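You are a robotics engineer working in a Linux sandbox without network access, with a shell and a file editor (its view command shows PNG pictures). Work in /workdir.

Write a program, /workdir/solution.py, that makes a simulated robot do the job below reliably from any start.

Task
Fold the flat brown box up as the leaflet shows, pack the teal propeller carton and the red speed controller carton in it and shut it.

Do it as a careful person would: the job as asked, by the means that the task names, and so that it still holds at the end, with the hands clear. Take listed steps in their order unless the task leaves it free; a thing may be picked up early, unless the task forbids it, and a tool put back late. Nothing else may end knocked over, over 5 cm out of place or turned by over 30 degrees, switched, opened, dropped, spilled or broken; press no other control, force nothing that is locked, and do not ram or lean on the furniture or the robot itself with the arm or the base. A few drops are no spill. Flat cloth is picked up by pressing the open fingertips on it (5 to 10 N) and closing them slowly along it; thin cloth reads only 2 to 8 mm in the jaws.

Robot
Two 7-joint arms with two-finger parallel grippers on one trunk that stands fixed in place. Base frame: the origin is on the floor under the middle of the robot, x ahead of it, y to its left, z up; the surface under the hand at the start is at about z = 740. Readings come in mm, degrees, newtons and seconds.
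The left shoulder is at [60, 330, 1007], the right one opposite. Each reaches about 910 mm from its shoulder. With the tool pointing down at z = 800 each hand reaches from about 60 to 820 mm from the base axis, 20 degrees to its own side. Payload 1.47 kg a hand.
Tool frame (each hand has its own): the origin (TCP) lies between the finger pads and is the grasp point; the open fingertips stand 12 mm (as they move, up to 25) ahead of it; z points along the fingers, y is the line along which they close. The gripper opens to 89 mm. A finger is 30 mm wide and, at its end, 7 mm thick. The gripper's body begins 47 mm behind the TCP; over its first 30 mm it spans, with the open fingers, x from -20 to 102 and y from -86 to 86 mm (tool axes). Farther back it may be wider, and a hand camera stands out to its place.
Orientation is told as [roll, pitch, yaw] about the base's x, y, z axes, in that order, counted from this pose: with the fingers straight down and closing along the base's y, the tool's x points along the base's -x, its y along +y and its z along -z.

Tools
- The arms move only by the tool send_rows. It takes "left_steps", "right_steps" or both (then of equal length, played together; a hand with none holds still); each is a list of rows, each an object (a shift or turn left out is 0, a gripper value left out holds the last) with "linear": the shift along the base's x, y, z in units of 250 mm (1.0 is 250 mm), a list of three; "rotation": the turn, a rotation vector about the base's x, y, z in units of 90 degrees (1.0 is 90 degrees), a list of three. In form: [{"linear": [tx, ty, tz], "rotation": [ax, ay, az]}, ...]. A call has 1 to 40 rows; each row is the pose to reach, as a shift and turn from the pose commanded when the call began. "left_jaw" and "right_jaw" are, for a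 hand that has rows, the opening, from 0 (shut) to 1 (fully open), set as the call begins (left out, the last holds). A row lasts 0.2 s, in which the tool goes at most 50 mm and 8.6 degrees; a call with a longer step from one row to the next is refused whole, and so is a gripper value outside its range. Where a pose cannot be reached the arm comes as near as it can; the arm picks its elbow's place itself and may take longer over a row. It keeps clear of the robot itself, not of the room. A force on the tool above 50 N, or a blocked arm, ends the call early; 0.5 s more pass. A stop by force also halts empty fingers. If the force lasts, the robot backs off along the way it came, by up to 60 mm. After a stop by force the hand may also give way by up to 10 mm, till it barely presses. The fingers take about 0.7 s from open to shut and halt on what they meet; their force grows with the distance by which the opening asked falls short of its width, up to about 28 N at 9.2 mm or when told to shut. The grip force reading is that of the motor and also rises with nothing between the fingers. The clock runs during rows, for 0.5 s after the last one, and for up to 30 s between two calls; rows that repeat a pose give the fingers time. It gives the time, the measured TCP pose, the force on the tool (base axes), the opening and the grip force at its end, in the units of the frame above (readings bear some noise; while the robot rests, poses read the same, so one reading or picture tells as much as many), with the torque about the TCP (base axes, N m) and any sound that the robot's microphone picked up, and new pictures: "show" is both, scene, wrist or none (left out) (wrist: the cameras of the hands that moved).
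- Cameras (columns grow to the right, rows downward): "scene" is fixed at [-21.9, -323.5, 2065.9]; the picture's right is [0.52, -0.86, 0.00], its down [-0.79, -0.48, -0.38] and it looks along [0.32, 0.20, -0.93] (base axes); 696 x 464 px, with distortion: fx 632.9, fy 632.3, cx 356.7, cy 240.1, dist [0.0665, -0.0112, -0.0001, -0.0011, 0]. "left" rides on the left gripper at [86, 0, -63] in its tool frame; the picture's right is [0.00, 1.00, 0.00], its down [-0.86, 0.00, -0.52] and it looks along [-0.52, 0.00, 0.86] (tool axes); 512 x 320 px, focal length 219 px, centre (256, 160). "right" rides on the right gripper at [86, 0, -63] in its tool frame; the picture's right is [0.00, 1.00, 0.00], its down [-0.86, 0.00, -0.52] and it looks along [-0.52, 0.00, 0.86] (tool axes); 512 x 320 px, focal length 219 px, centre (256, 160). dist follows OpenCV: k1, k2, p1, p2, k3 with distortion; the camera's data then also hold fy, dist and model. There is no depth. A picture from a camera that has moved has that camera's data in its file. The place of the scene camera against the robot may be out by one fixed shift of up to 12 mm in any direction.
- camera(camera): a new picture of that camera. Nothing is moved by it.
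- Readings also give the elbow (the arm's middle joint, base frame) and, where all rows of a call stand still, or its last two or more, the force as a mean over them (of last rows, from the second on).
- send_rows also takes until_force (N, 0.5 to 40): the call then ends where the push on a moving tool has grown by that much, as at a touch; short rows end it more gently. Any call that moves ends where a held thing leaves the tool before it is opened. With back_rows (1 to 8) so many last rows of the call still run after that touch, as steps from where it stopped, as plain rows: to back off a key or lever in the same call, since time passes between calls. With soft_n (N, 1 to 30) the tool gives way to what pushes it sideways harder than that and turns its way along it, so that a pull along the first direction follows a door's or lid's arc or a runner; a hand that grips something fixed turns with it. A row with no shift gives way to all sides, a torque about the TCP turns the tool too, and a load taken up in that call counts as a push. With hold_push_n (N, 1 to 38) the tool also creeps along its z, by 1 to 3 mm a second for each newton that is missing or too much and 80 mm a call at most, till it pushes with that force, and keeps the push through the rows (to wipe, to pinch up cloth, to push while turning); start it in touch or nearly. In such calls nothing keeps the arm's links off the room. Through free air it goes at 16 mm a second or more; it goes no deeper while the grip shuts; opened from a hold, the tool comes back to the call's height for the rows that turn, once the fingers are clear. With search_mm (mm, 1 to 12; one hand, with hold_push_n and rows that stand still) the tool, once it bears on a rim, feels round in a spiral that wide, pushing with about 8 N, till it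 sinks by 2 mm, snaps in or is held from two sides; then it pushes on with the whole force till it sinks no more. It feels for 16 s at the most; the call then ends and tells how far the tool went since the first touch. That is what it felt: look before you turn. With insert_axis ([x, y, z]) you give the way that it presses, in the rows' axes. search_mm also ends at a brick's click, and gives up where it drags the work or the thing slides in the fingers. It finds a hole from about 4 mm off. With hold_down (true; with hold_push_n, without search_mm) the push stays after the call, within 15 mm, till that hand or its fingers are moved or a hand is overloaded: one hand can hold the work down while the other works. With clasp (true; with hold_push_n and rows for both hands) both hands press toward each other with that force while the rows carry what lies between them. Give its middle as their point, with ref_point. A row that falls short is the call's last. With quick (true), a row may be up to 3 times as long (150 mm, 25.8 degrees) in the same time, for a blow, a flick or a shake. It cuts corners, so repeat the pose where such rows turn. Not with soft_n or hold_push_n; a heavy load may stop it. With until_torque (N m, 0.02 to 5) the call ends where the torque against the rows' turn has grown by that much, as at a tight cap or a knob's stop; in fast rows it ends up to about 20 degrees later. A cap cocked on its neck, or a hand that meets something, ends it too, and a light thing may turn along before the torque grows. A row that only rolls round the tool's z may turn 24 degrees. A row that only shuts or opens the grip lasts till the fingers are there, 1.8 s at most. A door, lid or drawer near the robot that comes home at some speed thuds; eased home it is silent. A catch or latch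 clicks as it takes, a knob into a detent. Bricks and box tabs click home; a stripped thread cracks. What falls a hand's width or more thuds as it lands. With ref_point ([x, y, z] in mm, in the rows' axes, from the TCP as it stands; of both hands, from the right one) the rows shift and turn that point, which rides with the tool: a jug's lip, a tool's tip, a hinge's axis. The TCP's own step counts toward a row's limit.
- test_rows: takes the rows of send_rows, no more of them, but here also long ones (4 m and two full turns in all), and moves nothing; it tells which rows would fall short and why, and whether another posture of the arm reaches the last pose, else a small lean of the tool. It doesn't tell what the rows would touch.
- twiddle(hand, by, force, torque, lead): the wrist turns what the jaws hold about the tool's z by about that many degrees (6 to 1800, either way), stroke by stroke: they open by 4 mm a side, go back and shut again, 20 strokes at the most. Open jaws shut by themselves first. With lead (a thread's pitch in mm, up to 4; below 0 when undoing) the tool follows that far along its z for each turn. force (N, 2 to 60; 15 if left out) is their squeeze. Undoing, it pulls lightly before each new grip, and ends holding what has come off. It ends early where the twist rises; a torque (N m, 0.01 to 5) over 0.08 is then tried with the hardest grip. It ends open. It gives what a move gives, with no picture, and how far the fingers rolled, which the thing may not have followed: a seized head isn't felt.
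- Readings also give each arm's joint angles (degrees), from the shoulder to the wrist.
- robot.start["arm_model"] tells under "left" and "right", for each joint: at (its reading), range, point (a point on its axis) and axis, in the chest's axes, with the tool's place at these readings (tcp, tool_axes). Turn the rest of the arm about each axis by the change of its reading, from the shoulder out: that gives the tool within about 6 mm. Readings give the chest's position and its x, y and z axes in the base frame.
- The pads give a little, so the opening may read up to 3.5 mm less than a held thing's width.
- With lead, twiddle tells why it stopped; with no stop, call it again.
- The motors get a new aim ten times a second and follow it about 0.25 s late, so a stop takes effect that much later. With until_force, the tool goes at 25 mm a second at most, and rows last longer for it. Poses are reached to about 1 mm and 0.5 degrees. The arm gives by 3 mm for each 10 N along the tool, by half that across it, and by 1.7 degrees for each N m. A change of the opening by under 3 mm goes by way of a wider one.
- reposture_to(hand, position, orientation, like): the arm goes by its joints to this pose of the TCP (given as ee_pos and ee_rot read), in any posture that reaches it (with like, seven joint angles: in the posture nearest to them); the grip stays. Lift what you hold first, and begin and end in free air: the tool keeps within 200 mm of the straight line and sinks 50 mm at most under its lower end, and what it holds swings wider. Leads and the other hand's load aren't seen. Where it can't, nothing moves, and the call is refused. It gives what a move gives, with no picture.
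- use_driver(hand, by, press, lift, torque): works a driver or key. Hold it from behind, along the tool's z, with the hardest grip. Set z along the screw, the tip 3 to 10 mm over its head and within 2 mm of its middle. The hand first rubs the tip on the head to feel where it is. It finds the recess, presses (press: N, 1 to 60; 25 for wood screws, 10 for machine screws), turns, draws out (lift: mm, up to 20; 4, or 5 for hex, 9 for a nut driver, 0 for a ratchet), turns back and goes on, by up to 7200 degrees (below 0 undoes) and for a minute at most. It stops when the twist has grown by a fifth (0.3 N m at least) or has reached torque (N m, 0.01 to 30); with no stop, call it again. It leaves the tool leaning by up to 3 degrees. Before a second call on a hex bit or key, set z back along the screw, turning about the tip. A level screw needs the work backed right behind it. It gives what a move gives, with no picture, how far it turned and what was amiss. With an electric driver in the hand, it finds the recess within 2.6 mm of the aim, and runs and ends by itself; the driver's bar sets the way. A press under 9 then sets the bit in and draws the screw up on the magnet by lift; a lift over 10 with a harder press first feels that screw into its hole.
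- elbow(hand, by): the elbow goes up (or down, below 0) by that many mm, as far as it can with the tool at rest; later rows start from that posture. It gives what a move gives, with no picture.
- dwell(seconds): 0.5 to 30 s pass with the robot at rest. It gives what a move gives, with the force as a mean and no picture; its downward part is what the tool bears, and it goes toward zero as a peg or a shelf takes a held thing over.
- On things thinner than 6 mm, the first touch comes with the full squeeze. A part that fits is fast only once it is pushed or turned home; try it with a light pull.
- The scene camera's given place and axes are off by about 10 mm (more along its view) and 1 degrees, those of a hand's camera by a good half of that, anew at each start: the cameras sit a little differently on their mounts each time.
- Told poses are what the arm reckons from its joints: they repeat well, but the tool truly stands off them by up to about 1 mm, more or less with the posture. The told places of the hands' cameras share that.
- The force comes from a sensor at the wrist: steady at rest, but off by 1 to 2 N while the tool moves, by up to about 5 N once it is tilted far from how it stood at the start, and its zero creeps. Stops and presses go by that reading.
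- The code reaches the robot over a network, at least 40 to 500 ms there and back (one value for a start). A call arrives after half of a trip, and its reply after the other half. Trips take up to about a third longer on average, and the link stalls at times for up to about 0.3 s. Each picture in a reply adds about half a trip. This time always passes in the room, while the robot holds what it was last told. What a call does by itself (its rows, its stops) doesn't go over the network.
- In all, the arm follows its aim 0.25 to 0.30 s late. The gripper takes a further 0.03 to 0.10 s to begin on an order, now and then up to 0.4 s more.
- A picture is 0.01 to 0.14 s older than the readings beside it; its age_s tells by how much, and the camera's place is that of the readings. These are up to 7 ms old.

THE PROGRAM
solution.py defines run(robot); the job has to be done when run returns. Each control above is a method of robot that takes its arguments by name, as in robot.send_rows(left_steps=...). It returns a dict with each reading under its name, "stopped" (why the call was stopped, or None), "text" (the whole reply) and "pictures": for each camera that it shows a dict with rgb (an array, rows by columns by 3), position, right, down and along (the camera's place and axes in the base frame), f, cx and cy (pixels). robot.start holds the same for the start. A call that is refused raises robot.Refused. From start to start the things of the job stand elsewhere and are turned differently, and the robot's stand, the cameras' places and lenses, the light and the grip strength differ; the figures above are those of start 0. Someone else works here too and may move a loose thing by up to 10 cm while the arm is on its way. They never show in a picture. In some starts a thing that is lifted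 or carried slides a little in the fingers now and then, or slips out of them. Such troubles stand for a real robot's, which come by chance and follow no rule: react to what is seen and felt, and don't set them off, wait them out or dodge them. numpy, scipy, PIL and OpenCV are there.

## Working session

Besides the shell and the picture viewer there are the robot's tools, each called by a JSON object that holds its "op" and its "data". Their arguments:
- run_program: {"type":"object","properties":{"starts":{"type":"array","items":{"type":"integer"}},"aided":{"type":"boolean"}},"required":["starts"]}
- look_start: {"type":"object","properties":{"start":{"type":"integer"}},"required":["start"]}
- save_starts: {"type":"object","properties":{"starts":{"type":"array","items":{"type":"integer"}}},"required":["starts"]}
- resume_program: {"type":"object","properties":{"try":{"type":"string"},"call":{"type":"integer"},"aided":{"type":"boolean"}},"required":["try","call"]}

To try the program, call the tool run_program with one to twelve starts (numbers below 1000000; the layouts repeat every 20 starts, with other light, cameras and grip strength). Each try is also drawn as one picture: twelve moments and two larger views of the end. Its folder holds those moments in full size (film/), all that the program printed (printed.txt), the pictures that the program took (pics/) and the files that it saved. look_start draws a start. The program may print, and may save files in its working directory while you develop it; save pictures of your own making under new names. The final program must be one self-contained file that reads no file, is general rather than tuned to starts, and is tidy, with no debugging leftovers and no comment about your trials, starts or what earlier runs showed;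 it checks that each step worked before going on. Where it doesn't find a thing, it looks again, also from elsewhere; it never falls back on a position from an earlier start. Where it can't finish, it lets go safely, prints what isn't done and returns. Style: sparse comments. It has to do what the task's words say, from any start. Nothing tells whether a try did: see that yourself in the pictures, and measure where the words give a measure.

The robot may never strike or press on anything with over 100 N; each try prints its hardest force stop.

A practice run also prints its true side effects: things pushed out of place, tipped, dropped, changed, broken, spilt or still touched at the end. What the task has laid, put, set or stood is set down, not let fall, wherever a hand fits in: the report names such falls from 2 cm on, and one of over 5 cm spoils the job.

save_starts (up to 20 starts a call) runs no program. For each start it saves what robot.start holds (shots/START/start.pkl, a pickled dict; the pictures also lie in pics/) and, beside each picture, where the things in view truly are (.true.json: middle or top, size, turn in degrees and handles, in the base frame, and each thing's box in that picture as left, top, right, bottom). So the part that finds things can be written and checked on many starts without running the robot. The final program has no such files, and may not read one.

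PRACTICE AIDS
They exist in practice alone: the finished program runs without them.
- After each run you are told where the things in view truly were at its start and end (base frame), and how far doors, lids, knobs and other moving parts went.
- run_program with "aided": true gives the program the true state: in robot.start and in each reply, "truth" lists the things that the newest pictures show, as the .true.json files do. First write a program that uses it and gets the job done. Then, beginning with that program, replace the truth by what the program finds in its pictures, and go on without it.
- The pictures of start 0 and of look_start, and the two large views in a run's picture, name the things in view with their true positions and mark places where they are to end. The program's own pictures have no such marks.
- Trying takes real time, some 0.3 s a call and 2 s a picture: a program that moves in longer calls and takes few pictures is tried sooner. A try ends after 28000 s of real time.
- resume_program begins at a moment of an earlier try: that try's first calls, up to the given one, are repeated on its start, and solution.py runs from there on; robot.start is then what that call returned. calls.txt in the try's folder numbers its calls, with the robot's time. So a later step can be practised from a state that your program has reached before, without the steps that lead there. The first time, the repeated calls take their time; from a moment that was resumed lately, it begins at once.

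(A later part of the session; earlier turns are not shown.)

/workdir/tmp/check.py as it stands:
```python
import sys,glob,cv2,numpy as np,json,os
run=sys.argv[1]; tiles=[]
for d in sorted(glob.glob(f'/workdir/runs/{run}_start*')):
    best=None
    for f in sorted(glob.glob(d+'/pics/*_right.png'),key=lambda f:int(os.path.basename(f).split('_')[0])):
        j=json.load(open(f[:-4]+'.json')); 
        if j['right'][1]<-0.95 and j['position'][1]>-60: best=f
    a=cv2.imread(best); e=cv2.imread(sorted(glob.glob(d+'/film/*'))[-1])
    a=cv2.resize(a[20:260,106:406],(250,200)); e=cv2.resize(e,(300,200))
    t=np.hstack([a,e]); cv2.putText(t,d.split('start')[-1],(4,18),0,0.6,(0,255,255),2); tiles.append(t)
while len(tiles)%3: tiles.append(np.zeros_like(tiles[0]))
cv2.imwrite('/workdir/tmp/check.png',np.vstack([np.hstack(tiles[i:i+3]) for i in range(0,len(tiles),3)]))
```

{"op": "run_program", "data": {"starts": [340,341,343,345,347,349,351,354,356,358]}}

```text
start 340: the program ran to its end; ended at 881 s after 531 calls; force stops 1, the hardest at 50 N; side effects: none; picture: runs/098_start340/film.png
truly, at the start (base frame, mm): flat brown box middle [351.0, 137.0, 741.0], turned 180.0 degrees; teal propeller carton middle [636.0, -337.0, 750.0], turned -108.0 degrees; flat brown box inside top [351.0, 136.0, 743.0], turned 180.0 degrees; red speed controller carton middle [369.0, -232.0, 750.0], turned 106.0 degrees; flat brown box left side middle [462.0, 136.0, 741.0], turned to 0.0 degrees (shut 90.0, open 0.0); flat brown box left back ear middle [461.0, 36.0, 741.0], turned to 0.0 degrees (shut 90.0, open 0.0); box leaflet middle [673.0, 35.0, 873.0], turned -91.0 degrees; flat brown box back wall middle [350.0, 36.0, 741.0], turned to -0.0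 degrees (shut 90.0, open 0.0); flat brown box left front ear middle [463.0, 239.0, 741.0], turned to -0.0 degrees (shut 90.0, open 0.0); flat brown box lid flap middle [348.0, -151.0, 741.0], turned to 0.0 degrees (shut 90.0, open 0.0); flat brown box front wall middle [352.0, 239.0, 741.0], turned to -0.0 degrees (shut 90.0, open 0.0); flat brown box left lid wing middle [450.0, -64.0, 741.0], turned to 0.0 degrees (shut 90.0, open 0.0); flat brown box wall top middle [352.0, 266.0, 741.0], turned to -0.0 degrees (shut 90.0, open 0.0); flat brown box lid middle [349.0, -60.0, 741.0], turned to 0.0 degrees (shut 90.0, open 0.0); flat brown box inner wall middle [352.0, 294.0, 741.0], turned to 0.0 degrees (shut 90.0, open 0.0); flat brown box right side middle [240.0, 138.0, 741.0], turned to -0.0 degrees (shut 90.0, open 0.0)
truly, at the end (base frame, mm): flat brown box middle [388.0, 174.0, 741.0], turned -179.0 degrees; flat brown box inside top [388.0, 172.0, 743.0], turned -179.0 degrees; flat brown box back wall middle [389.0, 96.0, 766.0], turned to 87.4 degrees (shut 90.0, open 0.0); flat brown box right back ear middle [330.0, 100.0, 766.0], turned to 89.6 degrees (shut 90.0, open 0.0); flat brown box left back ear middle [448.0, 102.0, 766.0], turned to 89.7 degrees (shut 90.0, open 0.0); flat brown box lid middle [388.0, 167.0, 791.0], turned to 92.0 degrees (shut 90.0, open 0.0); flat brown box right lid wing middle [307.0, 169.0, 773.0], turned to 93.4 degrees (shut 90.0, open 0.0); flat brown box left lid wing middle [469.0, 171.0, 773.0], turned to 92.7 degrees (shut 90.0, open 0.0); flat brown box right side middle [301.0, 173.0, 766.0], turned to 89.2 degrees (shut 90.0, open 0.0); flat brown box left side middle [475.0, 175.0, 766.0], turned to 89.2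 degrees (shut 90.0, open 0.0); flat brown box wall top middle [387.0, 247.0, 791.0], turned to 77.8 degrees (shut 90.0, open 0.0); flat brown box left front ear middle [444.0, 248.0, 766.0], turned to 89.6 degrees (shut 90.0, open 0.0); flat brown box front wall middle [387.0, 251.0, 766.0], turned to 89.6 degrees (shut 90.0, open 0.0); flat brown box inner wall middle [387.0, 244.0, 768.0], turned to 101.2 degrees (shut 90.0, open 0.0); flat brown box lid flap middle [387.0, 239.0, 772.0], turned to 87.6 degrees (shut 90.0, open 0.0); flat brown box right front ear middle [329.0, 246.0, 766.0], turned to 89.6 degrees (shut 90.0, open 0.0)
truly, parts that move: flat brown box left side turns from 90 (shut) to 0 (open) degrees: 0 at the start, 0 to 160.4 on the way, 89.2 at the end; flat brown box left back ear turns from 90 (shut) to 0 (open) degrees: 0 at the start, -76 to 172 on the way, 89.7 at the end; flat brown box back wall turns from 90 (shut) to 0 (open) degrees: -0 at the start, -0 to 90.6 on the way, 87.4 at the end; flat brown box left front ear turns from 90 (shut) to 0 (open) degrees: -0 at the start, -76 to 172 on the way, 89.6 at the end; flat brown box lid flap turns from 90 (shut) to 0 (open) degrees: 0 at the start, -1.5 to 135.5 on the way, 87.6 at the end; flat brown box front wall turns from 90 (shut) to 0 (open) degrees: -0 at the start, -0.1 to 91.1 on the way, 89.6 at the end; flat brown box left lid wing turns from 90 (shut) to 0 (open) degrees: 0 at the start, 0 to 170.6 on the way, 92.7 at the end; flat brown box wall top turns from 90 (shut) to 0 (open) degrees: -0 at the start, -0 to 80.6 on the way, 77.8 at the end
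The box is folded, packed and shut.

start 341: the program ran to its end; ended at 906 s after 543 calls; force stops 0; side effects: none; picture: runs/098_start341/film.png
truly, at the start (base frame, mm): flat brown box middle [426.0, 166.0, 741.0], turned -159.0 degrees; teal propeller carton middle [442.0, -258.0, 750.0], turned 1.0 degrees; flat brown box inside top [426.0, 165.0, 743.0], turned -159.0 degrees; red speed controller carton middle [346.0, -147.0, 750.0], turned 86.0 degrees; flat brown box lid flap middle [527.0, -104.0, 741.0], turned to 0.0 degrees (shut 90.0, open 0.0); flat brown box front wall middle [390.0, 261.0, 741.0], turned to -0.0 degrees (shut 90.0, open 0.0); flat brown box back wall middle [461.0, 71.0, 741.0], turned to -0.0 degrees (shut 90.0, open 0.0); flat brown box left side middle [530.0, 205.0, 741.0], turned to 0.0 degrees (shut 90.0, open 0.0); flat brown box right side middle [321.0, 127.0, 741.0], turned to 0.0 degrees (shut 90.0, open 0.0); flat brown box wall top middle [380.0, 287.0, 741.0], turned to -0.0 degrees (shut 90.0, open 0.0); flat brown box left front ear middle [494.0, 301.0, 741.0], turned to -0.0 degrees (shut 90.0, open 0.0); flat brown box left back ear middle [565.0, 111.0, 741.0], turned to 0.0 degrees (shut 90.0, open 0.0); flat brown box right front ear middle [286.0, 223.0, 741.0], turned to -0.0 degrees (shut 90.0, open 0.0); flat brown box inner wall middle [371.0, 313.0, 741.0], turned to 0.0 degrees (shut 90.0, open 0.0); flat brown box right back ear middle [357.0, 33.0, 741.0], turned to 0.0 degrees (shut 90.0, open 0.0); flat brown box lid middle [495.0, -19.0, 741.0], turned to 0.0 degrees (shut 90.0, open 0.0)
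truly, at the end (base frame, mm): flat brown box middle [438.0, 226.0, 741.0], turned -180.0 degrees; flat brown box inside top [438.0, 224.0, 743.0], turned -180.0 degrees; flat brown box back wall middle [438.0, 148.0, 766.0], turned to 87.4 degrees (shut 90.0, open 0.0); flat brown box right back ear middle [378.0, 153.0, 766.0], turned to 90.0 degrees (shut 90.0, open 0.0); flat brown box left back ear middle [497.0, 153.0, 766.0], turned to 89.9 degrees (shut 90.0, open 0.0); flat brown box lid middle [438.0, 219.0, 791.0], turned to 92.0 degrees (shut 90.0, open 0.0); flat brown box wall top middle [438.0, 299.0, 791.0], turned to 78.0 degrees (shut 90.0, open 0.0); flat brown box front wall middle [438.0, 303.0, 766.0], turned to 89.6 degrees (shut 90.0, open 0.0); flat brown box lid flap middle [438.0, 291.0, 772.0], turned to 87.6 degrees (shut 90.0, open 0.0); flat brown box inner wall middle [438.0, 296.0, 768.0], turned to 101.0 degrees (shut 90.0, open 0.0); flat brown box right lid wing middle [357.0, 222.0, 773.0], turned to 92.8 degrees (shut 90.0, open 0.0); flat brown box left lid wing middle [519.0, 222.0, 773.0], turned to 93.2 degrees (shut 90.0, open 0.0); flat brown box left front ear middle [495.0, 299.0, 766.0], turned to 89.6 degrees (shut 90.0, open 0.0); flat brown box right front ear middle [380.0, 299.0, 766.0], turned to 89.6 degrees (shut 90.0, open 0.0); flat brown box right side middle [351.0, 226.0, 766.0], turned to 89.2 degrees (shut 90.0, open 0.0); flat brown box left side middle [524.0, 226.0, 766.0], turned to 89.2 degrees (shut 90.0, open 0.0)
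truly, parts that move: flat brown box lid flap turns from 90 (shut) to 0 (open) degrees: 0 at the start, -0.3 to 134.7 on the way, 87.6 at the end; flat brown box front wall turns from 90 (shut) to 0 (open) degrees: -0 at the start, -0.2 to 91.7 on the way, 89.6 at the end; flat brown box back wall turns from 90 (shut) to 0 (open) degrees: -0 at the start, -0 to 90.6 on the way, 87.4 at the end; flat brown box left side turns from 90 (shut) to 0 (open) degrees: 0 at the start, 0 to 160.3 on the way, 89.2 at the end; flat brown box right side turns from 90 (shut) to 0 (open) degrees: 0 at the start, 0 to 160.7 on the way, 89.2 at the end; flat brown box wall top turns from 90 (shut) to 0 (open) degrees: -0 at the start, -0 to 80.4 on the way, 78 at the end; flat brown box left front ear turns from 90 (shut) to 0 (open) degrees: -0 at the start, -75.9 to 172.1 on the way, 89.6 at the end; flat brown box left back ear turns from 90 (shut) to 0 (open) degrees: 0 at the start, -75.8 to 172.1 on the way, 89.9 at the end
The box is folded, packed and shut.

start 343: the program ran to its end; ended at 820 s after 535 calls; force stops 0; side effects: none; picture: runs/098_start343/film.png
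truly, at the start (base frame, mm): flat brown box middle [541.0, 257.0, 741.0], turned 156.0 degrees; teal propeller carton middle [591.0, -156.0, 750.0], turned 140.0 degrees; flat brown box inside top [540.0, 256.0, 743.0], turned 156.0 degrees; red speed controller carton middle [475.0, -171.0, 750.0], turned 8.0 degrees; flat brown box right side middle [439.0, 303.0, 741.0], turned to 0.0 degrees (shut 90.0, open 0.0); flat brown box back wall middle [499.0, 165.0, 741.0], turned to -0.0 degrees (shut 90.0, open 0.0); flat brown box right back ear middle [398.0, 211.0, 741.0], turned to 0.0 degrees (shut 90.0, open 0.0); flat brown box front wall middle [582.0, 350.0, 741.0], turned to -0.0 degrees (shut 90.0, open 0.0); flat brown box right front ear middle [481.0, 396.0, 741.0], turned to -0.0 degrees (shut 90.0, open 0.0); flat brown box left side middle [642.0, 212.0, 741.0], turned to 0.0 degrees (shut 90.0, open 0.0); flat brown box lid middle [460.0, 77.0, 741.0], turned to 0.0 degrees (shut 90.0, open 0.0); flat brown box right lid wing middle [367.0, 116.0, 741.0], turned to 0.0 degrees (shut 90.0, open 0.0); flat brown box wall top middle [593.0, 375.0, 741.0], turned to -0.0 degrees (shut 90.0, open 0.0); flat brown box left back ear middle [601.0, 120.0, 741.0], turned to 0.0 degrees (shut 90.0, open 0.0); flat brown box inner wall middle [604.0, 400.0, 741.0], turned to 0.0 degrees (shut 90.0, open 0.0); flat brown box left front ear middle [684.0, 306.0, 741.0], turned to -0.0 degrees (shut 90.0, open 0.0)
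truly, at the end (base frame, mm): flat brown box middle [474.0, 192.0, 741.0], turned -179.0 degrees; flat brown box inside top [474.0, 190.0, 743.0], turned -179.0 degrees; flat brown box back wall middle [475.0, 114.0, 766.0], turned to 87.4 degrees (shut 90.0, open 0.0); flat brown box right back ear middle [416.0, 118.0, 766.0], turned to 90.1 degrees (shut 90.0, open 0.0); flat brown box left back ear middle [535.0, 120.0, 766.0], turned to 90.2 degrees (shut 90.0, open 0.0); flat brown box lid middle [474.0, 185.0, 791.0], turned to 92.0 degrees (shut 90.0, open 0.0); flat brown box wall top middle [472.0, 265.0, 791.0], turned to 78.5 degrees (shut 90.0, open 0.0); flat brown box left lid wing middle [555.0, 190.0, 773.0], turned to 92.2 degrees (shut 90.0, open 0.0); flat brown box right lid wing middle [392.0, 187.0, 773.0], turned to 89.5 degrees (shut 90.0, open 0.0); flat brown box right side middle [387.0, 190.0, 766.0], turned to 89.2 degrees (shut 90.0, open 0.0); flat brown box left side middle [561.0, 193.0, 766.0], turned to 89.2 degrees (shut 90.0, open 0.0); flat brown box front wall middle [472.0, 269.0, 766.0], turned to 89.5 degrees (shut 90.0, open 0.0); flat brown box right front ear middle [415.0, 264.0, 766.0], turned to 89.6 degrees (shut 90.0, open 0.0); flat brown box inner wall middle [473.0, 262.0, 768.0], turned to 100.5 degrees (shut 90.0, open 0.0); flat brown box lid flap middle [473.0, 257.0, 772.0], turned to 87.7 degrees (shut 90.0, open 0.0); flat brown box left front ear middle [530.0, 266.0, 766.0], turned to 89.6 degrees (shut 90.0, open 0.0)
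truly, parts that move: flat brown box right side turns from 90 (shut) to 0 (open) degrees: 0 at the start, -0.2 to 151 on the way, 89.2 at the end; flat brown box back wall turns from 90 (shut) to 0 (open) degrees: -0 at the start, -0 to 90.7 on the way, 87.4 at the end; flat brown box right back ear turns from 90 (shut) to 0 (open) degrees: 0 at the start, -41.8 to 172.1 on the way, 90.1 at the end; flat brown box front wall turns from 90 (shut) to 0 (open) degrees: -0 at the start, -0.2 to 93.5 on the way, 89.5 at the end; flat brown box right front ear turns from 90 (shut) to 0 (open) degrees: -0 at the start, -41.9 to 172.1 on the way, 89.6 at the end; flat brown box left side turns from 90 (shut) to 0 (open) degrees: 0 at the start, -0.1 to 159.7 on the way, 89.2 at the end; flat brown box lid turns from 90 (shut) to 0 (open) degrees: 0 at the start, -0.9 to 92 on the way, 92 at the end; flat brown box right lid wing turns from 90 (shut) to 0 (open) degrees: 0 at the start, -0.2 to 171.5 on the way, 89.5 at the end
The box is folded, packed and shut.

start 345: the program ran to its end; ended at 826 s after 530 calls; force stops 0; side effects: none; picture: runs/098_start345/film.png
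truly, at the start (base frame, mm): flat brown box middle [624.0, 290.0, 741.0], turned -179.0 degrees; teal propeller carton middle [616.0, -267.0, 750.0], turned -167.0 degrees; flat brown box inside top [624.0, 289.0, 743.0], turned -179.0 degrees; red speed controller carton middle [628.0, -143.0, 750.0], turned -115.0 degrees; flat brown box right lid wing middle [528.0, 88.0, 741.0], turned to 0.0 degrees (shut 90.0, open 0.0); flat brown box lid flap middle [630.0, 2.0, 741.0], turned to 0.0 degrees (shut 90.0, open 0.0); flat brown box right side middle [513.0, 288.0, 741.0], turned to 0.0 degrees (shut 90.0, open 0.0); flat brown box right back ear middle [515.0, 187.0, 741.0], turned to 0.0 degrees (shut 90.0, open 0.0); flat brown box lid middle [628.0, 93.0, 741.0], turned to 0.0 degrees (shut 90.0, open 0.0); flat brown box right front ear middle [511.0, 390.0, 741.0], turned to -0.0 degrees (shut 90.0, open 0.0); flat brown box back wall middle [626.0, 189.0, 741.0], turned to -0.0 degrees (shut 90.0, open 0.0); flat brown box front wall middle [622.0, 392.0, 741.0], turned to -0.0 degrees (shut 90.0, open 0.0); flat brown box left lid wing middle [729.0, 92.0, 741.0], turned to 0.0 degrees (shut 90.0, open 0.0); flat brown box wall top middle [621.0, 419.0, 741.0], turned to -0.0 degrees (shut 90.0, open 0.0); flat brown box inner wall middle [620.0, 447.0, 741.0], turned to 0.0 degrees (shut 90.0, open 0.0)
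truly, at the end (base frame, mm): flat brown box middle [517.0, 143.0, 741.0], turned -179.0 degrees; flat brown box inside top [517.0, 141.0, 743.0], turned -179.0 degrees; flat brown box back wall middle [518.0, 65.0, 766.0], turned to 87.4 degrees (shut 90.0, open 0.0); flat brown box right back ear middle [459.0, 68.0, 766.0], turned to 89.4 degrees (shut 90.0, open 0.0); flat brown box left back ear middle [578.0, 71.0, 766.0], turned to 89.4 degrees (shut 90.0, open 0.0); flat brown box lid middle [517.0, 136.0, 791.0], turned to 92.0 degrees (shut 90.0, open 0.0); flat brown box right lid wing middle [436.0, 137.0, 773.0], turned to 92.2 degrees (shut 90.0, open 0.0); flat brown box left lid wing middle [598.0, 141.0, 773.0], turned to 92.4 degrees (shut 90.0, open 0.0); flat brown box right side middle [430.0, 141.0, 766.0], turned to 89.1 degrees (shut 90.0, open 0.0); flat brown box left side middle [604.0, 145.0, 766.0], turned to 89.2 degrees (shut 90.0, open 0.0); flat brown box wall top middle [515.0, 217.0, 791.0], turned to 78.2 degrees (shut 90.0, open 0.0); flat brown box lid flap middle [515.0, 208.0, 772.0], turned to 87.6 degrees (shut 90.0, open 0.0); flat brown box right front ear middle [457.0, 215.0, 766.0], turned to 89.6 degrees (shut 90.0, open 0.0); flat brown box inner wall middle [515.0, 213.0, 768.0], turned to 100.8 degrees (shut 90.0, open 0.0); flat brown box front wall middle [515.0, 220.0, 766.0], turned to 89.5 degrees (shut 90.0, open 0.0); flat brown box left front ear middle [573.0, 218.0, 766.0], turned to 89.6 degrees (shut 90.0, open 0.0)
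truly, parts that move: flat brown box right lid wing turns from 90 (shut) to 0 (open) degrees: 0 at the start, -0.2 to 172 on the way, 92.2 at the end; flat brown box lid flap turns from 90 (shut) to 0 (open) degrees: 0 at the start, -0.8 to 136.7 on the way, 87.6 at the end; flat brown box right side turns from 90 (shut) to 0 (open) degrees: 0 at the start, 0 to 151.4 on the way, 89.1 at the end; flat brown box right back ear turns from 90 (shut) to 0 (open) degrees: 0 at the start, -43.4 to 172 on the way, 89.4 at the end; flat brown box lid turns from 90 (shut) to 0 (open) degrees: 0 at the start, -0.6 to 92 on the way, 92 at the end; flat brown box right front ear turns from 90 (shut) to 0 (open) degrees: -0 at the start, -43.4 to 172 on the way, 89.6 at the end; flat brown box back wall turns from 90 (shut) to 0 (open) degrees: -0 at the start, -0 to 90.6 on the way, 87.4 at the end; flat brown box front wall turns from 90 (shut) to 0 (open) degrees: -0 at the start, -0.1 to 91 on the way, 89.5 at the end
The box is folded, packed and shut.

start 347: the program ran to its end; ended at 1045 s after 593 calls; force stops 0; side effects: none; picture: runs/098_start347/film.png
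truly, at the start (base frame, mm): flat brown box middle [454.0, 142.0, 741.0], turned -152.0 degrees; teal propeller carton middle [604.0, -225.0, 750.0], turned -118.0 degrees; flat brown box inside top [455.0, 141.0, 743.0], turned -152.0 degrees; red speed controller carton middle [378.0, -196.0, 750.0], turned 174.0 degrees; flat brown box left side middle [552.0, 195.0, 741.0], turned to 0.0 degrees (shut 90.0, open 0.0); flat brown box left back ear middle [600.0, 106.0, 741.0], turned to 0.0 degrees (shut 90.0, open 0.0); box leaflet middle [790.0, 149.0, 873.0], turned -93.0 degrees; flat brown box left front ear middle [504.0, 285.0, 741.0], turned to -0.0 degrees (shut 90.0, open 0.0); flat brown box back wall middle [502.0, 53.0, 741.0], turned to -0.0 degrees (shut 90.0, open 0.0); flat brown box front wall middle [406.0, 232.0, 741.0], turned to -0.0 degrees (shut 90.0, open 0.0); flat brown box left lid wing middle [638.0, 14.0, 741.0], turned to 0.0 degrees (shut 90.0, open 0.0); flat brown box wall top middle [393.0, 256.0, 741.0], turned to -0.0 degrees (shut 90.0, open 0.0); flat brown box lid middle [548.0, -31.0, 741.0], turned to 0.0 degrees (shut 90.0, open 0.0); flat brown box inner wall middle [380.0, 280.0, 741.0], turned to 0.0 degrees (shut 90.0, open 0.0); flat brown box right side middle [356.0, 90.0, 741.0], turned to 0.0 degrees (shut 90.0, open 0.0); flat brown box right lid wing middle [460.0, -82.0, 741.0], turned to 0.0 degrees (shut 90.0, open 0.0)
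truly, at the end (base frame, mm): flat brown box middle [493.0, 178.0, 741.0], turned -180.0 degrees; flat brown box inside top [493.0, 176.0, 743.0], turned -180.0 degrees; flat brown box back wall middle [493.0, 100.0, 766.0], turned to 87.5 degrees (shut 90.0, open 0.0); flat brown box right back ear middle [434.0, 104.0, 766.0], turned to 90.4 degrees (shut 90.0, open 0.0); flat brown box left back ear middle [553.0, 105.0, 766.0], turned to 90.4 degrees (shut 90.0, open 0.0); flat brown box lid middle [493.0, 171.0, 791.0], turned to 92.0 degrees (shut 90.0, open 0.0); flat brown box right lid wing middle [412.0, 173.0, 773.0], turned to 94.3 degrees (shut 90.0, open 0.0); flat brown box left lid wing middle [574.0, 174.0, 773.0], turned to 93.8 degrees (shut 90.0, open 0.0); flat brown box right side middle [406.0, 177.0, 766.0], turned to 89.2 degrees (shut 90.0, open 0.0); flat brown box left side middle [580.0, 178.0, 766.0], turned to 89.2 degrees (shut 90.0, open 0.0); flat brown box wall top middle [492.0, 251.0, 791.0], turned to 78.8 degrees (shut 90.0, open 0.0); flat brown box right front ear middle [435.0, 251.0, 766.0], turned to 89.6 degrees (shut 90.0, open 0.0); flat brown box front wall middle [492.0, 254.0, 766.0], turned to 89.5 degrees (shut 90.0, open 0.0); flat brown box inner wall middle [492.0, 247.0, 768.0], turned to 100.2 degrees (shut 90.0, open 0.0); flat brown box lid flap middle [492.0, 243.0, 772.0], turned to 87.6 degrees (shut 90.0, open 0.0); flat brown box left front ear middle [550.0, 251.0, 766.0], turned to 89.6 degrees (shut 90.0, open 0.0)
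truly, parts that move: flat brown box left side turns from 90 (shut) to 0 (open) degrees: 0 at the start, 0 to 160.5 on the way, 89.2 at the end; flat brown box left back ear turns from 90 (shut) to 0 (open) degrees: 0 at the start, -76.7 to 172 on the way, 90.4 at the end; flat brown box left front ear turns from 90 (shut) to 0 (open) degrees: -0 at the start, -76.7 to 172 on the way, 89.6 at the end; flat brown box back wall turns from 90 (shut) to 0 (open) degrees: -0 at the start, -0 to 90.6 on the way, 87.5 at the end; flat brown box front wall turns from 90 (shut) to 0 (open) degrees: -0 at the start, -0.2 to 91.2 on the way, 89.5 at the end; flat brown box left lid wing turns from 90 (shut) to 0 (open) degrees: 0 at the start, 0 to 172 on the way, 93.8 at the end; flat brown box wall top turns from 90 (shut) to 0 (open) degrees: -0 at the start, -0 to 81.1 on the way, 78.8 at the end; flat brown box lid turns from 90 (shut) to 0 (open) degrees: 0 at the start, -0.6 to 92 on the way, 92 at the end
The box is folded, packed and shut.

start 349: the program ran to its end; ended at 892 s after 578 calls; force stops 0; side effects: none; picture: runs/098_start349/film.png
truly, at the start (base frame, mm): flat brown box middle [470.0, 155.0, 741.0], turned -150.0 degrees; teal propeller carton middle [441.0, -232.0, 750.0], turned -133.0 degrees; flat brown box inside top [471.0, 154.0, 743.0], turned -150.0 degrees; red speed controller carton middle [688.0, -273.0, 750.0], turned 168.0 degrees; flat brown box front wall middle [419.0, 243.0, 741.0], turned to -0.0 degrees (shut 90.0, open 0.0); flat brown box right side middle [373.0, 100.0, 741.0], turned to 0.0 degrees (shut 90.0, open 0.0); flat brown box wall top middle [405.0, 267.0, 741.0], turned to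 -0.0 degrees (shut 90.0, open 0.0); flat brown box right front ear middle [322.0, 189.0, 741.0], turned to -0.0 degrees (shut 90.0, open 0.0); flat brown box back wall middle [520.0, 67.0, 741.0], turned to -0.0 degrees (shut 90.0, open 0.0); flat brown box inner wall middle [392.0, 291.0, 741.0], turned to 0.0 degrees (shut 90.0, open 0.0); flat brown box left side middle [566.0, 211.0, 741.0], turned to 0.0 degrees (shut 90.0, open 0.0); flat brown box right back ear middle [424.0, 13.0, 741.0], turned to 0.0 degrees (shut 90.0, open 0.0); flat brown box left front ear middle [515.0, 299.0, 741.0], turned to -0.0 degrees (shut 90.0, open 0.0); flat brown box left back ear middle [616.0, 123.0, 741.0], turned to 0.0 degrees (shut 90.0, open 0.0); flat brown box lid middle [568.0, -16.0, 741.0], turned to 0.0 degrees (shut 90.0, open 0.0); flat brown box right lid wing middle [482.0, -69.0, 741.0], turned to 0.0 degrees (shut 90.0, open 0.0)
truly, at the end (base frame, mm): flat brown box middle [491.0, 178.0, 741.0], turned -180.0 degrees; flat brown box inside top [491.0, 176.0, 743.0], turned -180.0 degrees; flat brown box back wall middle [492.0, 100.0, 766.0], turned to 87.4 degrees (shut 90.0, open 0.0); flat brown box right back ear middle [433.0, 104.0, 766.0], turned to 89.4 degrees (shut 90.0, open 0.0); flat brown box left back ear middle [551.0, 105.0, 766.0], turned to 89.4 degrees (shut 90.0, open 0.0); flat brown box lid middle [491.0, 171.0, 791.0], turned to 92.0 degrees (shut 90.0, open 0.0); flat brown box right lid wing middle [410.0, 173.0, 773.0], turned to 93.0 degrees (shut 90.0, open 0.0); flat brown box left lid wing middle [573.0, 175.0, 773.0], turned to 92.1 degrees (shut 90.0, open 0.0); flat brown box right side middle [404.0, 177.0, 766.0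], turned to 89.1 degrees (shut 90.0, open 0.0); flat brown box left side middle [578.0, 179.0, 766.0], turned to 89.1 degrees (shut 90.0, open 0.0); flat brown box wall top middle [491.0, 251.0, 791.0], turned to 77.9 degrees (shut 90.0, open 0.0); flat brown box right front ear middle [433.0, 251.0, 766.0], turned to 89.6 degrees (shut 90.0, open 0.0); flat brown box front wall middle [491.0, 255.0, 766.0], turned to 89.6 degrees (shut 90.0, open 0.0); flat brown box inner wall middle [491.0, 248.0, 768.0], turned to 101.1 degrees (shut 90.0, open 0.0); flat brown box lid flap middle [491.0, 243.0, 772.0], turned to 87.6 degrees (shut 90.0, open 0.0); flat brown box left front ear middle [548.0, 252.0, 766.0], turned to 89.6 degrees (shut 90.0, open 0.0)
truly, parts that move: flat brown box front wall turns from 90 (shut) to 0 (open) degrees: -0 at the start, -0.2 to 91 on the way, 89.6 at the end; flat brown box right side turns from 90 (shut) to 0 (open) degrees: 0 at the start, -0.1 to 160.6 on the way, 89.1 at the end; flat brown box wall top turns from 90 (shut) to 0 (open) degrees: -0 at the start, -0 to 80.3 on the way, 77.9 at the end; flat brown box right front ear turns from 90 (shut) to 0 (open) degrees: -0 at the start, -76.9 to 172.1 on the way, 89.6 at the end; flat brown box back wall turns from 90 (shut) to 0 (open) degrees: -0 at the start, -0 to 90.6 on the way, 87.4 at the end; flat brown box inner wall turns from 90 (shut) to 0 (open) degrees: 0 at the start, 0 to 124.4 on the way, 101.1 at the end; flat brown box left side turns from 90 (shut) to 0 (open) degrees: 0 at the start, 0 to 158.9 on the way, 89.1 at the end; flat brown box right back ear turns from 90 (shut) to 0 (open) degrees: 0 at the start, -76.9 to 172.1 on the way, 89.4 at the end
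The box is folded, packed and shut.

start 351: the program ran to its end; ended at 951 s after 554 calls; force stops 1, the hardest at 50 N; side effects: none; picture: runs/098_start351/film.png
truly, at the start (base frame, mm): flat brown box middle [393.0, 163.0, 741.0], turned -169.0 degrees; teal propeller carton middle [435.0, -232.0, 750.0], turned 38.0 degrees; flat brown box inside top [394.0, 162.0, 743.0], turned -169.0 degrees; red speed controller carton middle [320.0, -158.0, 750.0], turned -29.0 degrees; flat brown box front wall middle [375.0, 263.0, 741.0], turned to -0.0 degrees (shut 90.0, open 0.0); flat brown box wall top middle [370.0, 290.0, 741.0], turned to -0.0 degrees (shut 90.0, open 0.0); flat brown box inner wall middle [365.0, 317.0, 741.0], turned to 0.0 degrees (shut 90.0, open 0.0); flat brown box left front ear middle [484.0, 284.0, 741.0], turned to -0.0 degrees (shut 90.0, open 0.0); flat brown box lid flap middle [446.0, -121.0, 741.0], turned to 0.0 degrees (shut 90.0, open 0.0); flat brown box left side middle [503.0, 184.0, 741.0], turned to 0.0 degrees (shut 90.0, open 0.0); flat brown box right front ear middle [265.0, 244.0, 741.0], turned to -0.0 degrees (shut 90.0, open 0.0); flat brown box right side middle [284.0, 143.0, 741.0], turned to 0.0 degrees (shut 90.0, open 0.0); flat brown box back wall middle [412.0, 64.0, 741.0], turned to -0.0 degrees (shut 90.0, open 0.0); flat brown box lid middle [429.0, -31.0, 741.0], turned to 0.0 degrees (shut 90.0, open 0.0); flat brown box right lid wing middle [331.0, -52.0, 741.0], turned to 0.0 degrees (shut 90.0, open 0.0); flat brown box left back ear middle [521.0, 85.0, 741.0], turned to 0.0 degrees (shut 90.0, open 0.0)
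truly, at the end (base frame, mm): flat brown box middle [410.0, 235.0, 741.0], turned -180.0 degrees; flat brown box inside top [410.0, 233.0, 743.0], turned -180.0 degrees; flat brown box back wall middle [411.0, 157.0, 766.0], turned to 87.4 degrees (shut 90.0, open 0.0); flat brown box right back ear middle [352.0, 161.0, 766.0], turned to 90.1 degrees (shut 90.0, open 0.0); flat brown box left back ear middle [470.0, 162.0, 766.0], turned to 90.2 degrees (shut 90.0, open 0.0); flat brown box wall top middle [410.0, 308.0, 791.0], turned to 77.8 degrees (shut 90.0, open 0.0); flat brown box lid middle [410.0, 228.0, 791.0], turned to 91.9 degrees (shut 90.0, open 0.0); flat brown box front wall middle [410.0, 311.0, 766.0], turned to 89.6 degrees (shut 90.0, open 0.0); flat brown box left front ear middle [467.0, 309.0, 766.0], turned to 89.6 degrees (shut 90.0, open 0.0); flat brown box lid flap middle [410.0, 300.0, 772.0], turned to 87.7 degrees (shut 90.0, open 0.0); flat brown box inner wall middle [410.0, 304.0, 768.0], turned to 101.2 degrees (shut 90.0, open 0.0); flat brown box right lid wing middle [330.0, 230.0, 773.0], turned to 94.2 degrees (shut 90.0, open 0.0); flat brown box left lid wing middle [491.0, 232.0, 773.0], turned to 93.4 degrees (shut 90.0, open 0.0); flat brown box right front ear middle [352.0, 308.0, 766.0], turned to 89.6 degrees (shut 90.0, open 0.0); flat brown box right side middle [323.0, 234.0, 766.0], turned to 89.1 degrees (shut 90.0, open 0.0); flat brown box left side middle [497.0, 235.0, 766.0], turned to 89.1 degrees (shut 90.0, open 0.0)
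truly, parts that move: flat brown box front wall turns from 90 (shut) to 0 (open) degrees: -0 at the start, -0.2 to 91 on the way, 89.6 at the end; flat brown box wall top turns from 90 (shut) to 0 (open) degrees: -0 at the start, -0 to 80.7 on the way, 77.8 at the end; flat brown box inner wall turns from 90 (shut) to 0 (open) degrees: 0 at the start, 0 to 124.7 on the way, 101.2 at the end; flat brown box left front ear turns from 90 (shut) to 0 (open) degrees: -0 at the start, -75.5 to 172.1 on the way, 89.6 at the end; flat brown box lid flap turns from 90 (shut) to 0 (open) degrees: 0 at the start, -0.3 to 135.9 on the way, 87.7 at the end; flat brown box left side turns from 90 (shut) to 0 (open) degrees: 0 at the start, 0 to 160.2 on the way, 89.1 at the end; flat brown box right front ear turns from 90 (shut) to 0 (open) degrees: -0 at the start, -76.5 to 172.1 on the way, 89.6 at the end; flat brown box right side turns from 90 (shut) to 0 (open) degrees: 0 at the start, -0.1 to 160.5 on the way, 89.1 at the end
The box is folded, packed and shut.

start 354: the program ran to its end; ended at 925 s after 589 calls; force stops 2, the hardest at 50 N; side effects: none; picture: runs/098_start354/film.png
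truly, at the start (base frame, mm): flat brown box middle [394.0, 178.0, 741.0], turned 24.0 degrees; teal propeller carton middle [321.0, -86.0, 750.0], turned -62.0 degrees; flat brown box inside top [393.0, 180.0, 743.0], turned 24.0 degrees; red speed controller carton middle [534.0, -105.0, 750.0], turned -101.0 degrees; flat brown box right back ear middle [454.0, 315.0, 741.0], turned to 0.0 degrees (shut 90.0, open 0.0); flat brown box right side middle [495.0, 224.0, 741.0], turned to -0.0 degrees (shut 90.0, open 0.0); flat brown box back wall middle [352.0, 270.0, 741.0], turned to -0.0 degrees (shut 90.0, open 0.0); flat brown box inner wall middle [459.0, 35.0, 741.0], turned to -0.0 degrees (shut 90.0, open 0.0); flat brown box wall top middle [447.0, 60.0, 741.0], turned to -0.0 degrees (shut 90.0, open 0.0); flat brown box left front ear middle [335.0, 39.0, 741.0], turned to -0.0 degrees (shut 90.0, open 0.0); flat brown box right lid wing middle [403.0, 402.0, 741.0], turned to 0.0 degrees (shut 90.0, open 0.0); box leaflet middle [686.0, 23.0, 873.0], turned -93.0 degrees; flat brown box right front ear middle [537.0, 130.0, 741.0], turned to -0.0 degrees (shut 90.0, open 0.0); flat brown box lid middle [313.0, 358.0, 741.0], turned to -0.0 degrees (shut 90.0, open 0.0); flat brown box front wall middle [436.0, 86.0, 741.0], turned to -0.0 degrees (shut 90.0, open 0.0); flat brown box left back ear middle [251.0, 224.0, 741.0], turned to 0.0 degrees (shut 90.0, open 0.0)
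truly, at the end (base frame, mm): flat brown box middle [402.0, 98.0, 741.0], turned -3.0 degrees; flat brown box back wall middle [407.0, 175.0, 766.0], turned to 87.4 degrees (shut 90.0, open 0.0); flat brown box lid middle [403.0, 105.0, 791.0], turned to 92.0 degrees (shut 90.0, open 0.0); flat brown box right lid wing middle [483.0, 97.0, 772.0], turned to 92.7 degrees (shut 90.0, open 0.0); flat brown box left lid wing middle [321.0, 106.0, 773.0], turned to 92.7 degrees (shut 90.0, open 0.0); flat brown box right side middle [489.0, 93.0, 766.0], turned to 89.2 degrees (shut 90.0, open 0.0); flat brown box left side middle [316.0, 102.0, 766.0], turned to 89.2 degrees (shut 90.0, open 0.0); flat brown box wall top middle [398.0, 24.0, 791.0], turned to 79.0 degrees (shut 90.0, open 0.0); flat brown box lid flap middle [399.0, 32.0, 772.0], turned to 87.5 degrees (shut 90.0, open 0.0); flat brown box inner wall middle [398.0, 28.0, 768.0], turned to 100.0 degrees (shut 90.0, open 0.0); flat brown box front wall middle [398.0, 21.0, 766.0], turned to 89.5 degrees (shut 90.0, open 0.0); box leaflet middle [686.0, 23.0, 873.0], turned -93.0 degrees; landing pad middle [666.0, 620.0, 741.0], its own corners [[508.0, 787.0, 741.0], [505.0, 460.0, 741.0], [835.0, 462.0, 741.0], [725.0, 643.0, 741.0]], 88% lying open
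truly, parts that move: flat brown box right back ear turns from 90 (shut) to 0 (open) degrees: 0 at the start, -75.1 to 172.1 on the way, 89.4 at the end; flat brown box right side turns from 90 (shut) to 0 (open) degrees: -0 at the start, -0.1 to 160.2 on the way, 89.2 at the end; flat brown box back wall turns from 90 (shut) to 0 (open) degrees: -0 at the start, -0 to 90.6 on the way, 87.4 at the end; flat brown box inner wall turns from 90 (shut) to 0 (open) degrees: -0 at the start, -0 to 124.5 on the way, 100 at the end; flat brown box wall top turns from 90 (shut) to 0 (open) degrees: -0 at the start, -0 to 80.6 on the way, 79 at the end; flat brown box left front ear turns from 90 (shut) to 0 (open) degrees: -0 at the start, -75.1 to 172 on the way, 89.6 at the end; flat brown box right lid wing turns from 90 (shut) to 0 (open) degrees: 0 at the start, 0 to 172 on the way, 92.7 at the end; flat brown box right front ear turns from 90 (shut) to 0 (open) degrees: -0 at the start, -75.1 to 172 on the way, 89.6 at the end
The box is folded, packed and shut.

start 356: the program ran to its end; ended at 858 s after 503 calls; force stops 0; side effects: none; picture: runs/098_start356/film.png
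truly, at the start (base frame, mm): flat brown box middle [517.0, 286.0, 741.0], turned 177.0 degrees; teal propeller carton middle [502.0, -101.0, 750.0], turned -83.0 degrees; flat brown box inside top [517.0, 285.0, 743.0], turned 177.0 degrees; red speed controller carton middle [603.0, -194.0, 750.0], turned 69.0 degrees; flat brown box front wall middle [522.0, 387.0, 741.0], turned to -0.0 degrees (shut 90.0, open 0.0); flat brown box wall top middle [524.0, 415.0, 741.0], turned to -0.0 degrees (shut 90.0, open 0.0); flat brown box right front ear middle [411.0, 394.0, 741.0], turned to -0.0 degrees (shut 90.0, open 0.0); flat brown box inner wall middle [525.0, 443.0, 741.0], turned to 0.0 degrees (shut 90.0, open 0.0); flat brown box right side middle [406.0, 292.0, 741.0], turned to 0.0 degrees (shut 90.0, open 0.0); flat brown box left front ear middle [633.0, 383.0, 741.0], turned to -0.0 degrees (shut 90.0, open 0.0); flat brown box lid flap middle [503.0, -2.0, 741.0], turned to 0.0 degrees (shut 90.0, open 0.0); flat brown box left side middle [628.0, 281.0, 741.0], turned to 0.0 degrees (shut 90.0, open 0.0); flat brown box back wall middle [512.0, 185.0, 741.0], turned to -0.0 degrees (shut 90.0, open 0.0); flat brown box right back ear middle [401.0, 191.0, 741.0], turned to 0.0 degrees (shut 90.0, open 0.0); flat brown box lid middle [507.0, 89.0, 741.0], turned to 0.0 degrees (shut 90.0, open 0.0); flat brown box left back ear middle [623.0, 180.0, 741.0], turned to 0.0 degrees (shut 90.0, open 0.0)
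truly, at the end (base frame, mm): flat brown box middle [491.0, 178.0, 741.0], turned -180.0 degrees; flat brown box inside top [491.0, 177.0, 743.0], turned -180.0 degrees; flat brown box back wall middle [491.0, 101.0, 766.0], turned to 87.5 degrees (shut 90.0, open 0.0); flat brown box right back ear middle [432.0, 105.0, 766.0], turned to 90.2 degrees (shut 90.0, open 0.0); flat brown box left back ear middle [550.0, 105.0, 766.0], turned to 90.3 degrees (shut 90.0, open 0.0); flat brown box lid middle [491.0, 171.0, 791.0], turned to 91.9 degrees (shut 90.0, open 0.0); flat brown box right lid wing middle [410.0, 175.0, 773.0], turned to 93.9 degrees (shut 90.0, open 0.0); flat brown box left lid wing middle [572.0, 175.0, 773.0], turned to 93.5 degrees (shut 90.0, open 0.0); flat brown box right side middle [404.0, 178.0, 766.0], turned to 89.1 degrees (shut 90.0, open 0.0); flat brown box left side middle [578.0, 179.0, 766.0], turned to 89.1 degrees (shut 90.0, open 0.0); flat brown box wall top middle [491.0, 252.0, 791.0], turned to 76.9 degrees (shut 90.0, open 0.0); flat brown box right front ear middle [433.0, 252.0, 766.0], turned to 89.6 degrees (shut 90.0, open 0.0); flat brown box front wall middle [491.0, 255.0, 766.0], turned to 89.6 degrees (shut 90.0, open 0.0); flat brown box inner wall middle [491.0, 248.0, 768.0], turned to 102.0 degrees (shut 90.0, open 0.0); flat brown box lid flap middle [491.0, 244.0, 772.0], turned to 87.7 degrees (shut 90.0, open 0.0); flat brown box left front ear middle [549.0, 252.0, 766.0], turned to 89.6 degrees (shut 90.0, open 0.0)
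truly, parts that move: flat brown box front wall turns from 90 (shut) to 0 (open) degrees: -0 at the start, -0.2 to 91.1 on the way, 89.6 at the end; flat brown box wall top turns from 90 (shut) to 0 (open) degrees: -0 at the start, -0 to 80.3 on the way, 76.9 at the end; flat brown box right front ear turns from 90 (shut) to 0 (open) degrees: -0 at the start, -76.5 to 172.1 on the way, 89.6 at the end; flat brown box inner wall turns from 90 (shut) to 0 (open) degrees: 0 at the start, 0 to 124.7 on the way, 102 at the end; flat brown box right side turns from 90 (shut) to 0 (open) degrees: 0 at the start, 0 to 160.5 on the way, 89.1 at the end; flat brown box left front ear turns from 90 (shut) to 0 (open) degrees: -0 at the start, -74 to 172.1 on the way, 89.6 at the end; flat brown box lid flap turns from 90 (shut) to 0 (open) degrees: 0 at the start, -0.7 to 137.3 on the way, 87.7 at the end; flat brown box left side turns from 90 (shut) to 0 (open) degrees: 0 at the start, 0 to 159.9 on the way, 89.1 at the end
The box is folded, packed and shut.

start 358: the program ran to its end; ended at 791 s after 493 calls; force stops 0; side effects: none; picture: runs/098_start358/film.png
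truly, at the start (base frame, mm): flat brown box middle [496.0, 218.0, 741.0], turned -176.0 degrees; teal propeller carton middle [549.0, -312.0, 750.0], turned 115.0 degrees; flat brown box inside top [496.0, 217.0, 743.0], turned -176.0 degrees; red speed controller carton middle [614.0, -200.0, 750.0], turned -22.0 degrees; flat brown box right back ear middle [393.0, 110.0, 741.0], turned to 0.0 degrees (shut 90.0, open 0.0); flat brown box right side middle [385.0, 210.0, 741.0], turned to 0.0 degrees (shut 90.0, open 0.0); flat brown box lid flap middle [518.0, -69.0, 741.0], turned to 0.0 degrees (shut 90.0, open 0.0); flat brown box right lid wing middle [410.0, 11.0, 741.0], turned to 0.0 degrees (shut 90.0, open 0.0); flat brown box back wall middle [503.0, 118.0, 741.0], turned to -0.0 degrees (shut 90.0, open 0.0); flat brown box right front ear middle [377.0, 312.0, 741.0], turned to -0.0 degrees (shut 90.0, open 0.0); flat brown box lid middle [511.0, 22.0, 741.0], turned to 0.0 degrees (shut 90.0, open 0.0); flat brown box front wall middle [488.0, 319.0, 741.0], turned to -0.0 degrees (shut 90.0, open 0.0); flat brown box wall top middle [486.0, 347.0, 741.0], turned to -0.0 degrees (shut 90.0, open 0.0); flat brown box left back ear middle [614.0, 127.0, 741.0], turned to 0.0 degrees (shut 90.0, open 0.0); flat brown box left side middle [606.0, 227.0, 741.0], turned to 0.0 degrees (shut 90.0, open 0.0); flat brown box left lid wing middle [611.0, 26.0, 741.0], turned to 0.0 degrees (shut 90.0, open 0.0)
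truly, at the end (base frame, mm): flat brown box middle [484.0, 180.0, 741.0], turned 179.0 degrees; flat brown box inside top [484.0, 179.0, 743.0], turned 179.0 degrees; flat brown box back wall middle [483.0, 103.0, 766.0], turned to 87.4 degrees (shut 90.0, open 0.0); flat brown box right back ear middle [424.0, 108.0, 766.0], turned to 90.0 degrees (shut 90.0, open 0.0); flat brown box left back ear middle [543.0, 106.0, 766.0], turned to 90.0 degrees (shut 90.0, open 0.0); flat brown box lid middle [484.0, 173.0, 791.0], turned to 92.0 degrees (shut 90.0, open 0.0); flat brown box right lid wing middle [403.0, 177.0, 773.0], turned to 92.2 degrees (shut 90.0, open 0.0); flat brown box left lid wing middle [565.0, 176.0, 773.0], turned to 92.3 degrees (shut 90.0, open 0.0); flat brown box right side middle [397.0, 181.0, 766.0], turned to 89.1 degrees (shut 90.0, open 0.0); flat brown box wall top middle [485.0, 254.0, 791.0], turned to 77.8 degrees (shut 90.0, open 0.0); flat brown box left side middle [571.0, 179.0, 766.0], turned to 89.1 degrees (shut 90.0, open 0.0); flat brown box right front ear middle [427.0, 254.0, 766.0], turned to 89.6 degrees (shut 90.0, open 0.0); flat brown box front wall middle [485.0, 257.0, 766.0], turned to 89.6 degrees (shut 90.0, open 0.0); flat brown box inner wall middle [485.0, 250.0, 768.0], turned to 101.1 degrees (shut 90.0, open 0.0); flat brown box lid flap middle [485.0, 246.0, 772.0], turned to 87.6 degrees (shut 90.0, open 0.0); flat brown box left front ear middle [543.0, 253.0, 766.0], turned to 89.6 degrees (shut 90.0, open 0.0)
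truly, parts that move: flat brown box right back ear turns from 90 (shut) to 0 (open) degrees: 0 at the start, -76.5 to 172 on the way, 90 at the end; flat brown box right side turns from 90 (shut) to 0 (open) degrees: 0 at the start, 0 to 160.5 on the way, 89.1 at the end; flat brown box lid flap turns from 90 (shut) to 0 (open) degrees: 0 at the start, -1.3 to 132.8 on the way, 87.6 at the end; flat brown box right lid wing turns from 90 (shut) to 0 (open) degrees: 0 at the start, 0 to 171.5 on the way, 92.2 at the end; flat brown box back wall turns from 90 (shut) to 0 (open) degrees: -0 at the start, -0 to 90.6 on the way, 87.4 at the end; flat brown box right front ear turns from 90 (shut) to 0 (open) degrees: -0 at the start, -76.6 to 172 on the way, 89.6 at the end; flat brown box lid turns from 90 (shut) to 0 (open) degrees: 0 at the start, -1.3 to 92 on the way, 92 at the end; flat brown box front wall turns from 90 (shut) to 0 (open) degrees: -0 at the start, -0.2 to 91.6 on the way, 89.6 at the end
The box is folded, packed and shut.
```

```bash
cd /workdir && python3 tmp/check.py 098 && ls -la tmp/check.png solution.py && python3 -m py_compile solution.py && echo ok
```

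```text
-rw-r--r-- 1 agent agent   72938 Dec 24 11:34 solution.py
-rw-r--r-- 1 agent agent 1599000 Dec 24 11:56 tmp/check.png
ok
```

View /workdir/tmp/check.png

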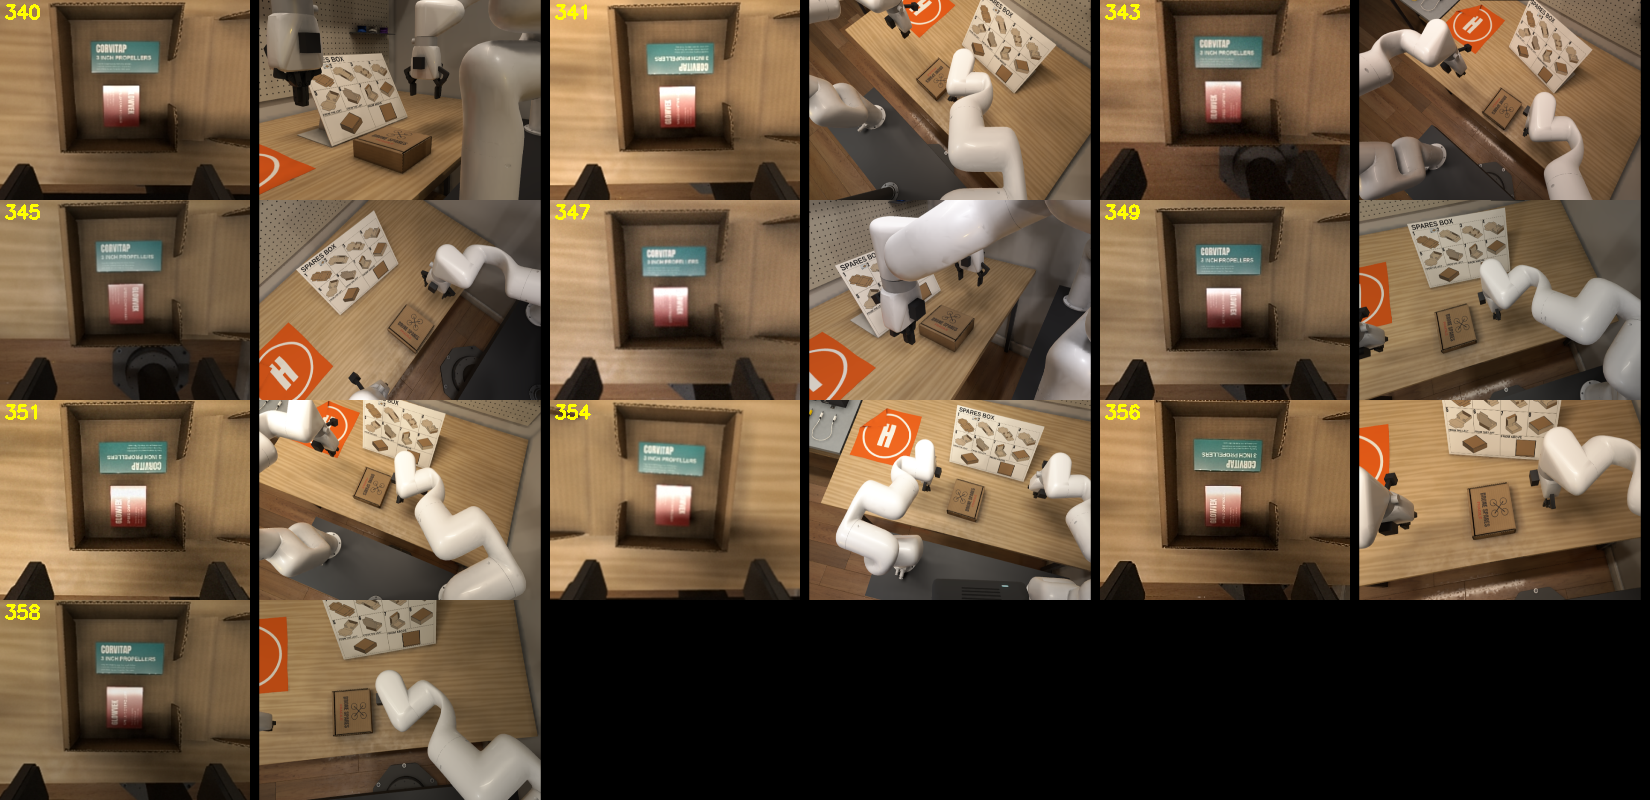

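```bash
cd /workdir && ls runs/098 && for d in runs/098/*/; do echo "== $d"; ls $d | tr '\n' ' '; echo; cat $d/printed.txt | tail -8; wc -l $d/calls.txt; done
```

```text
ls: cannot access 'runs/098': No such file or directory
```

```bash
cd /workdir && grep -n "print(" solution.py; d=$(ls -d runs/098/*/ | head -1); head -5 $d/calls.txt | cut -c1-300; for d in runs/098/*/; do echo "== $d"; grep -i -E "left the|slip|thud|50 N|block" $d/calls.txt | cut -c1-260; done
```

```text
1527:            print(f"Stopped: {trouble}. Not done: {', '.join(name for name, _ in steps[k:])}.")
1531:    print("The box is folded, packed and shut.")
== runs/098/*/ls: cannot access 'runs/098/*/': No such file or directory
head: cannot open '/calls.txt' for reading: No such file or directory
grep: runs/098/*//calls.txt: No such file or directory
```

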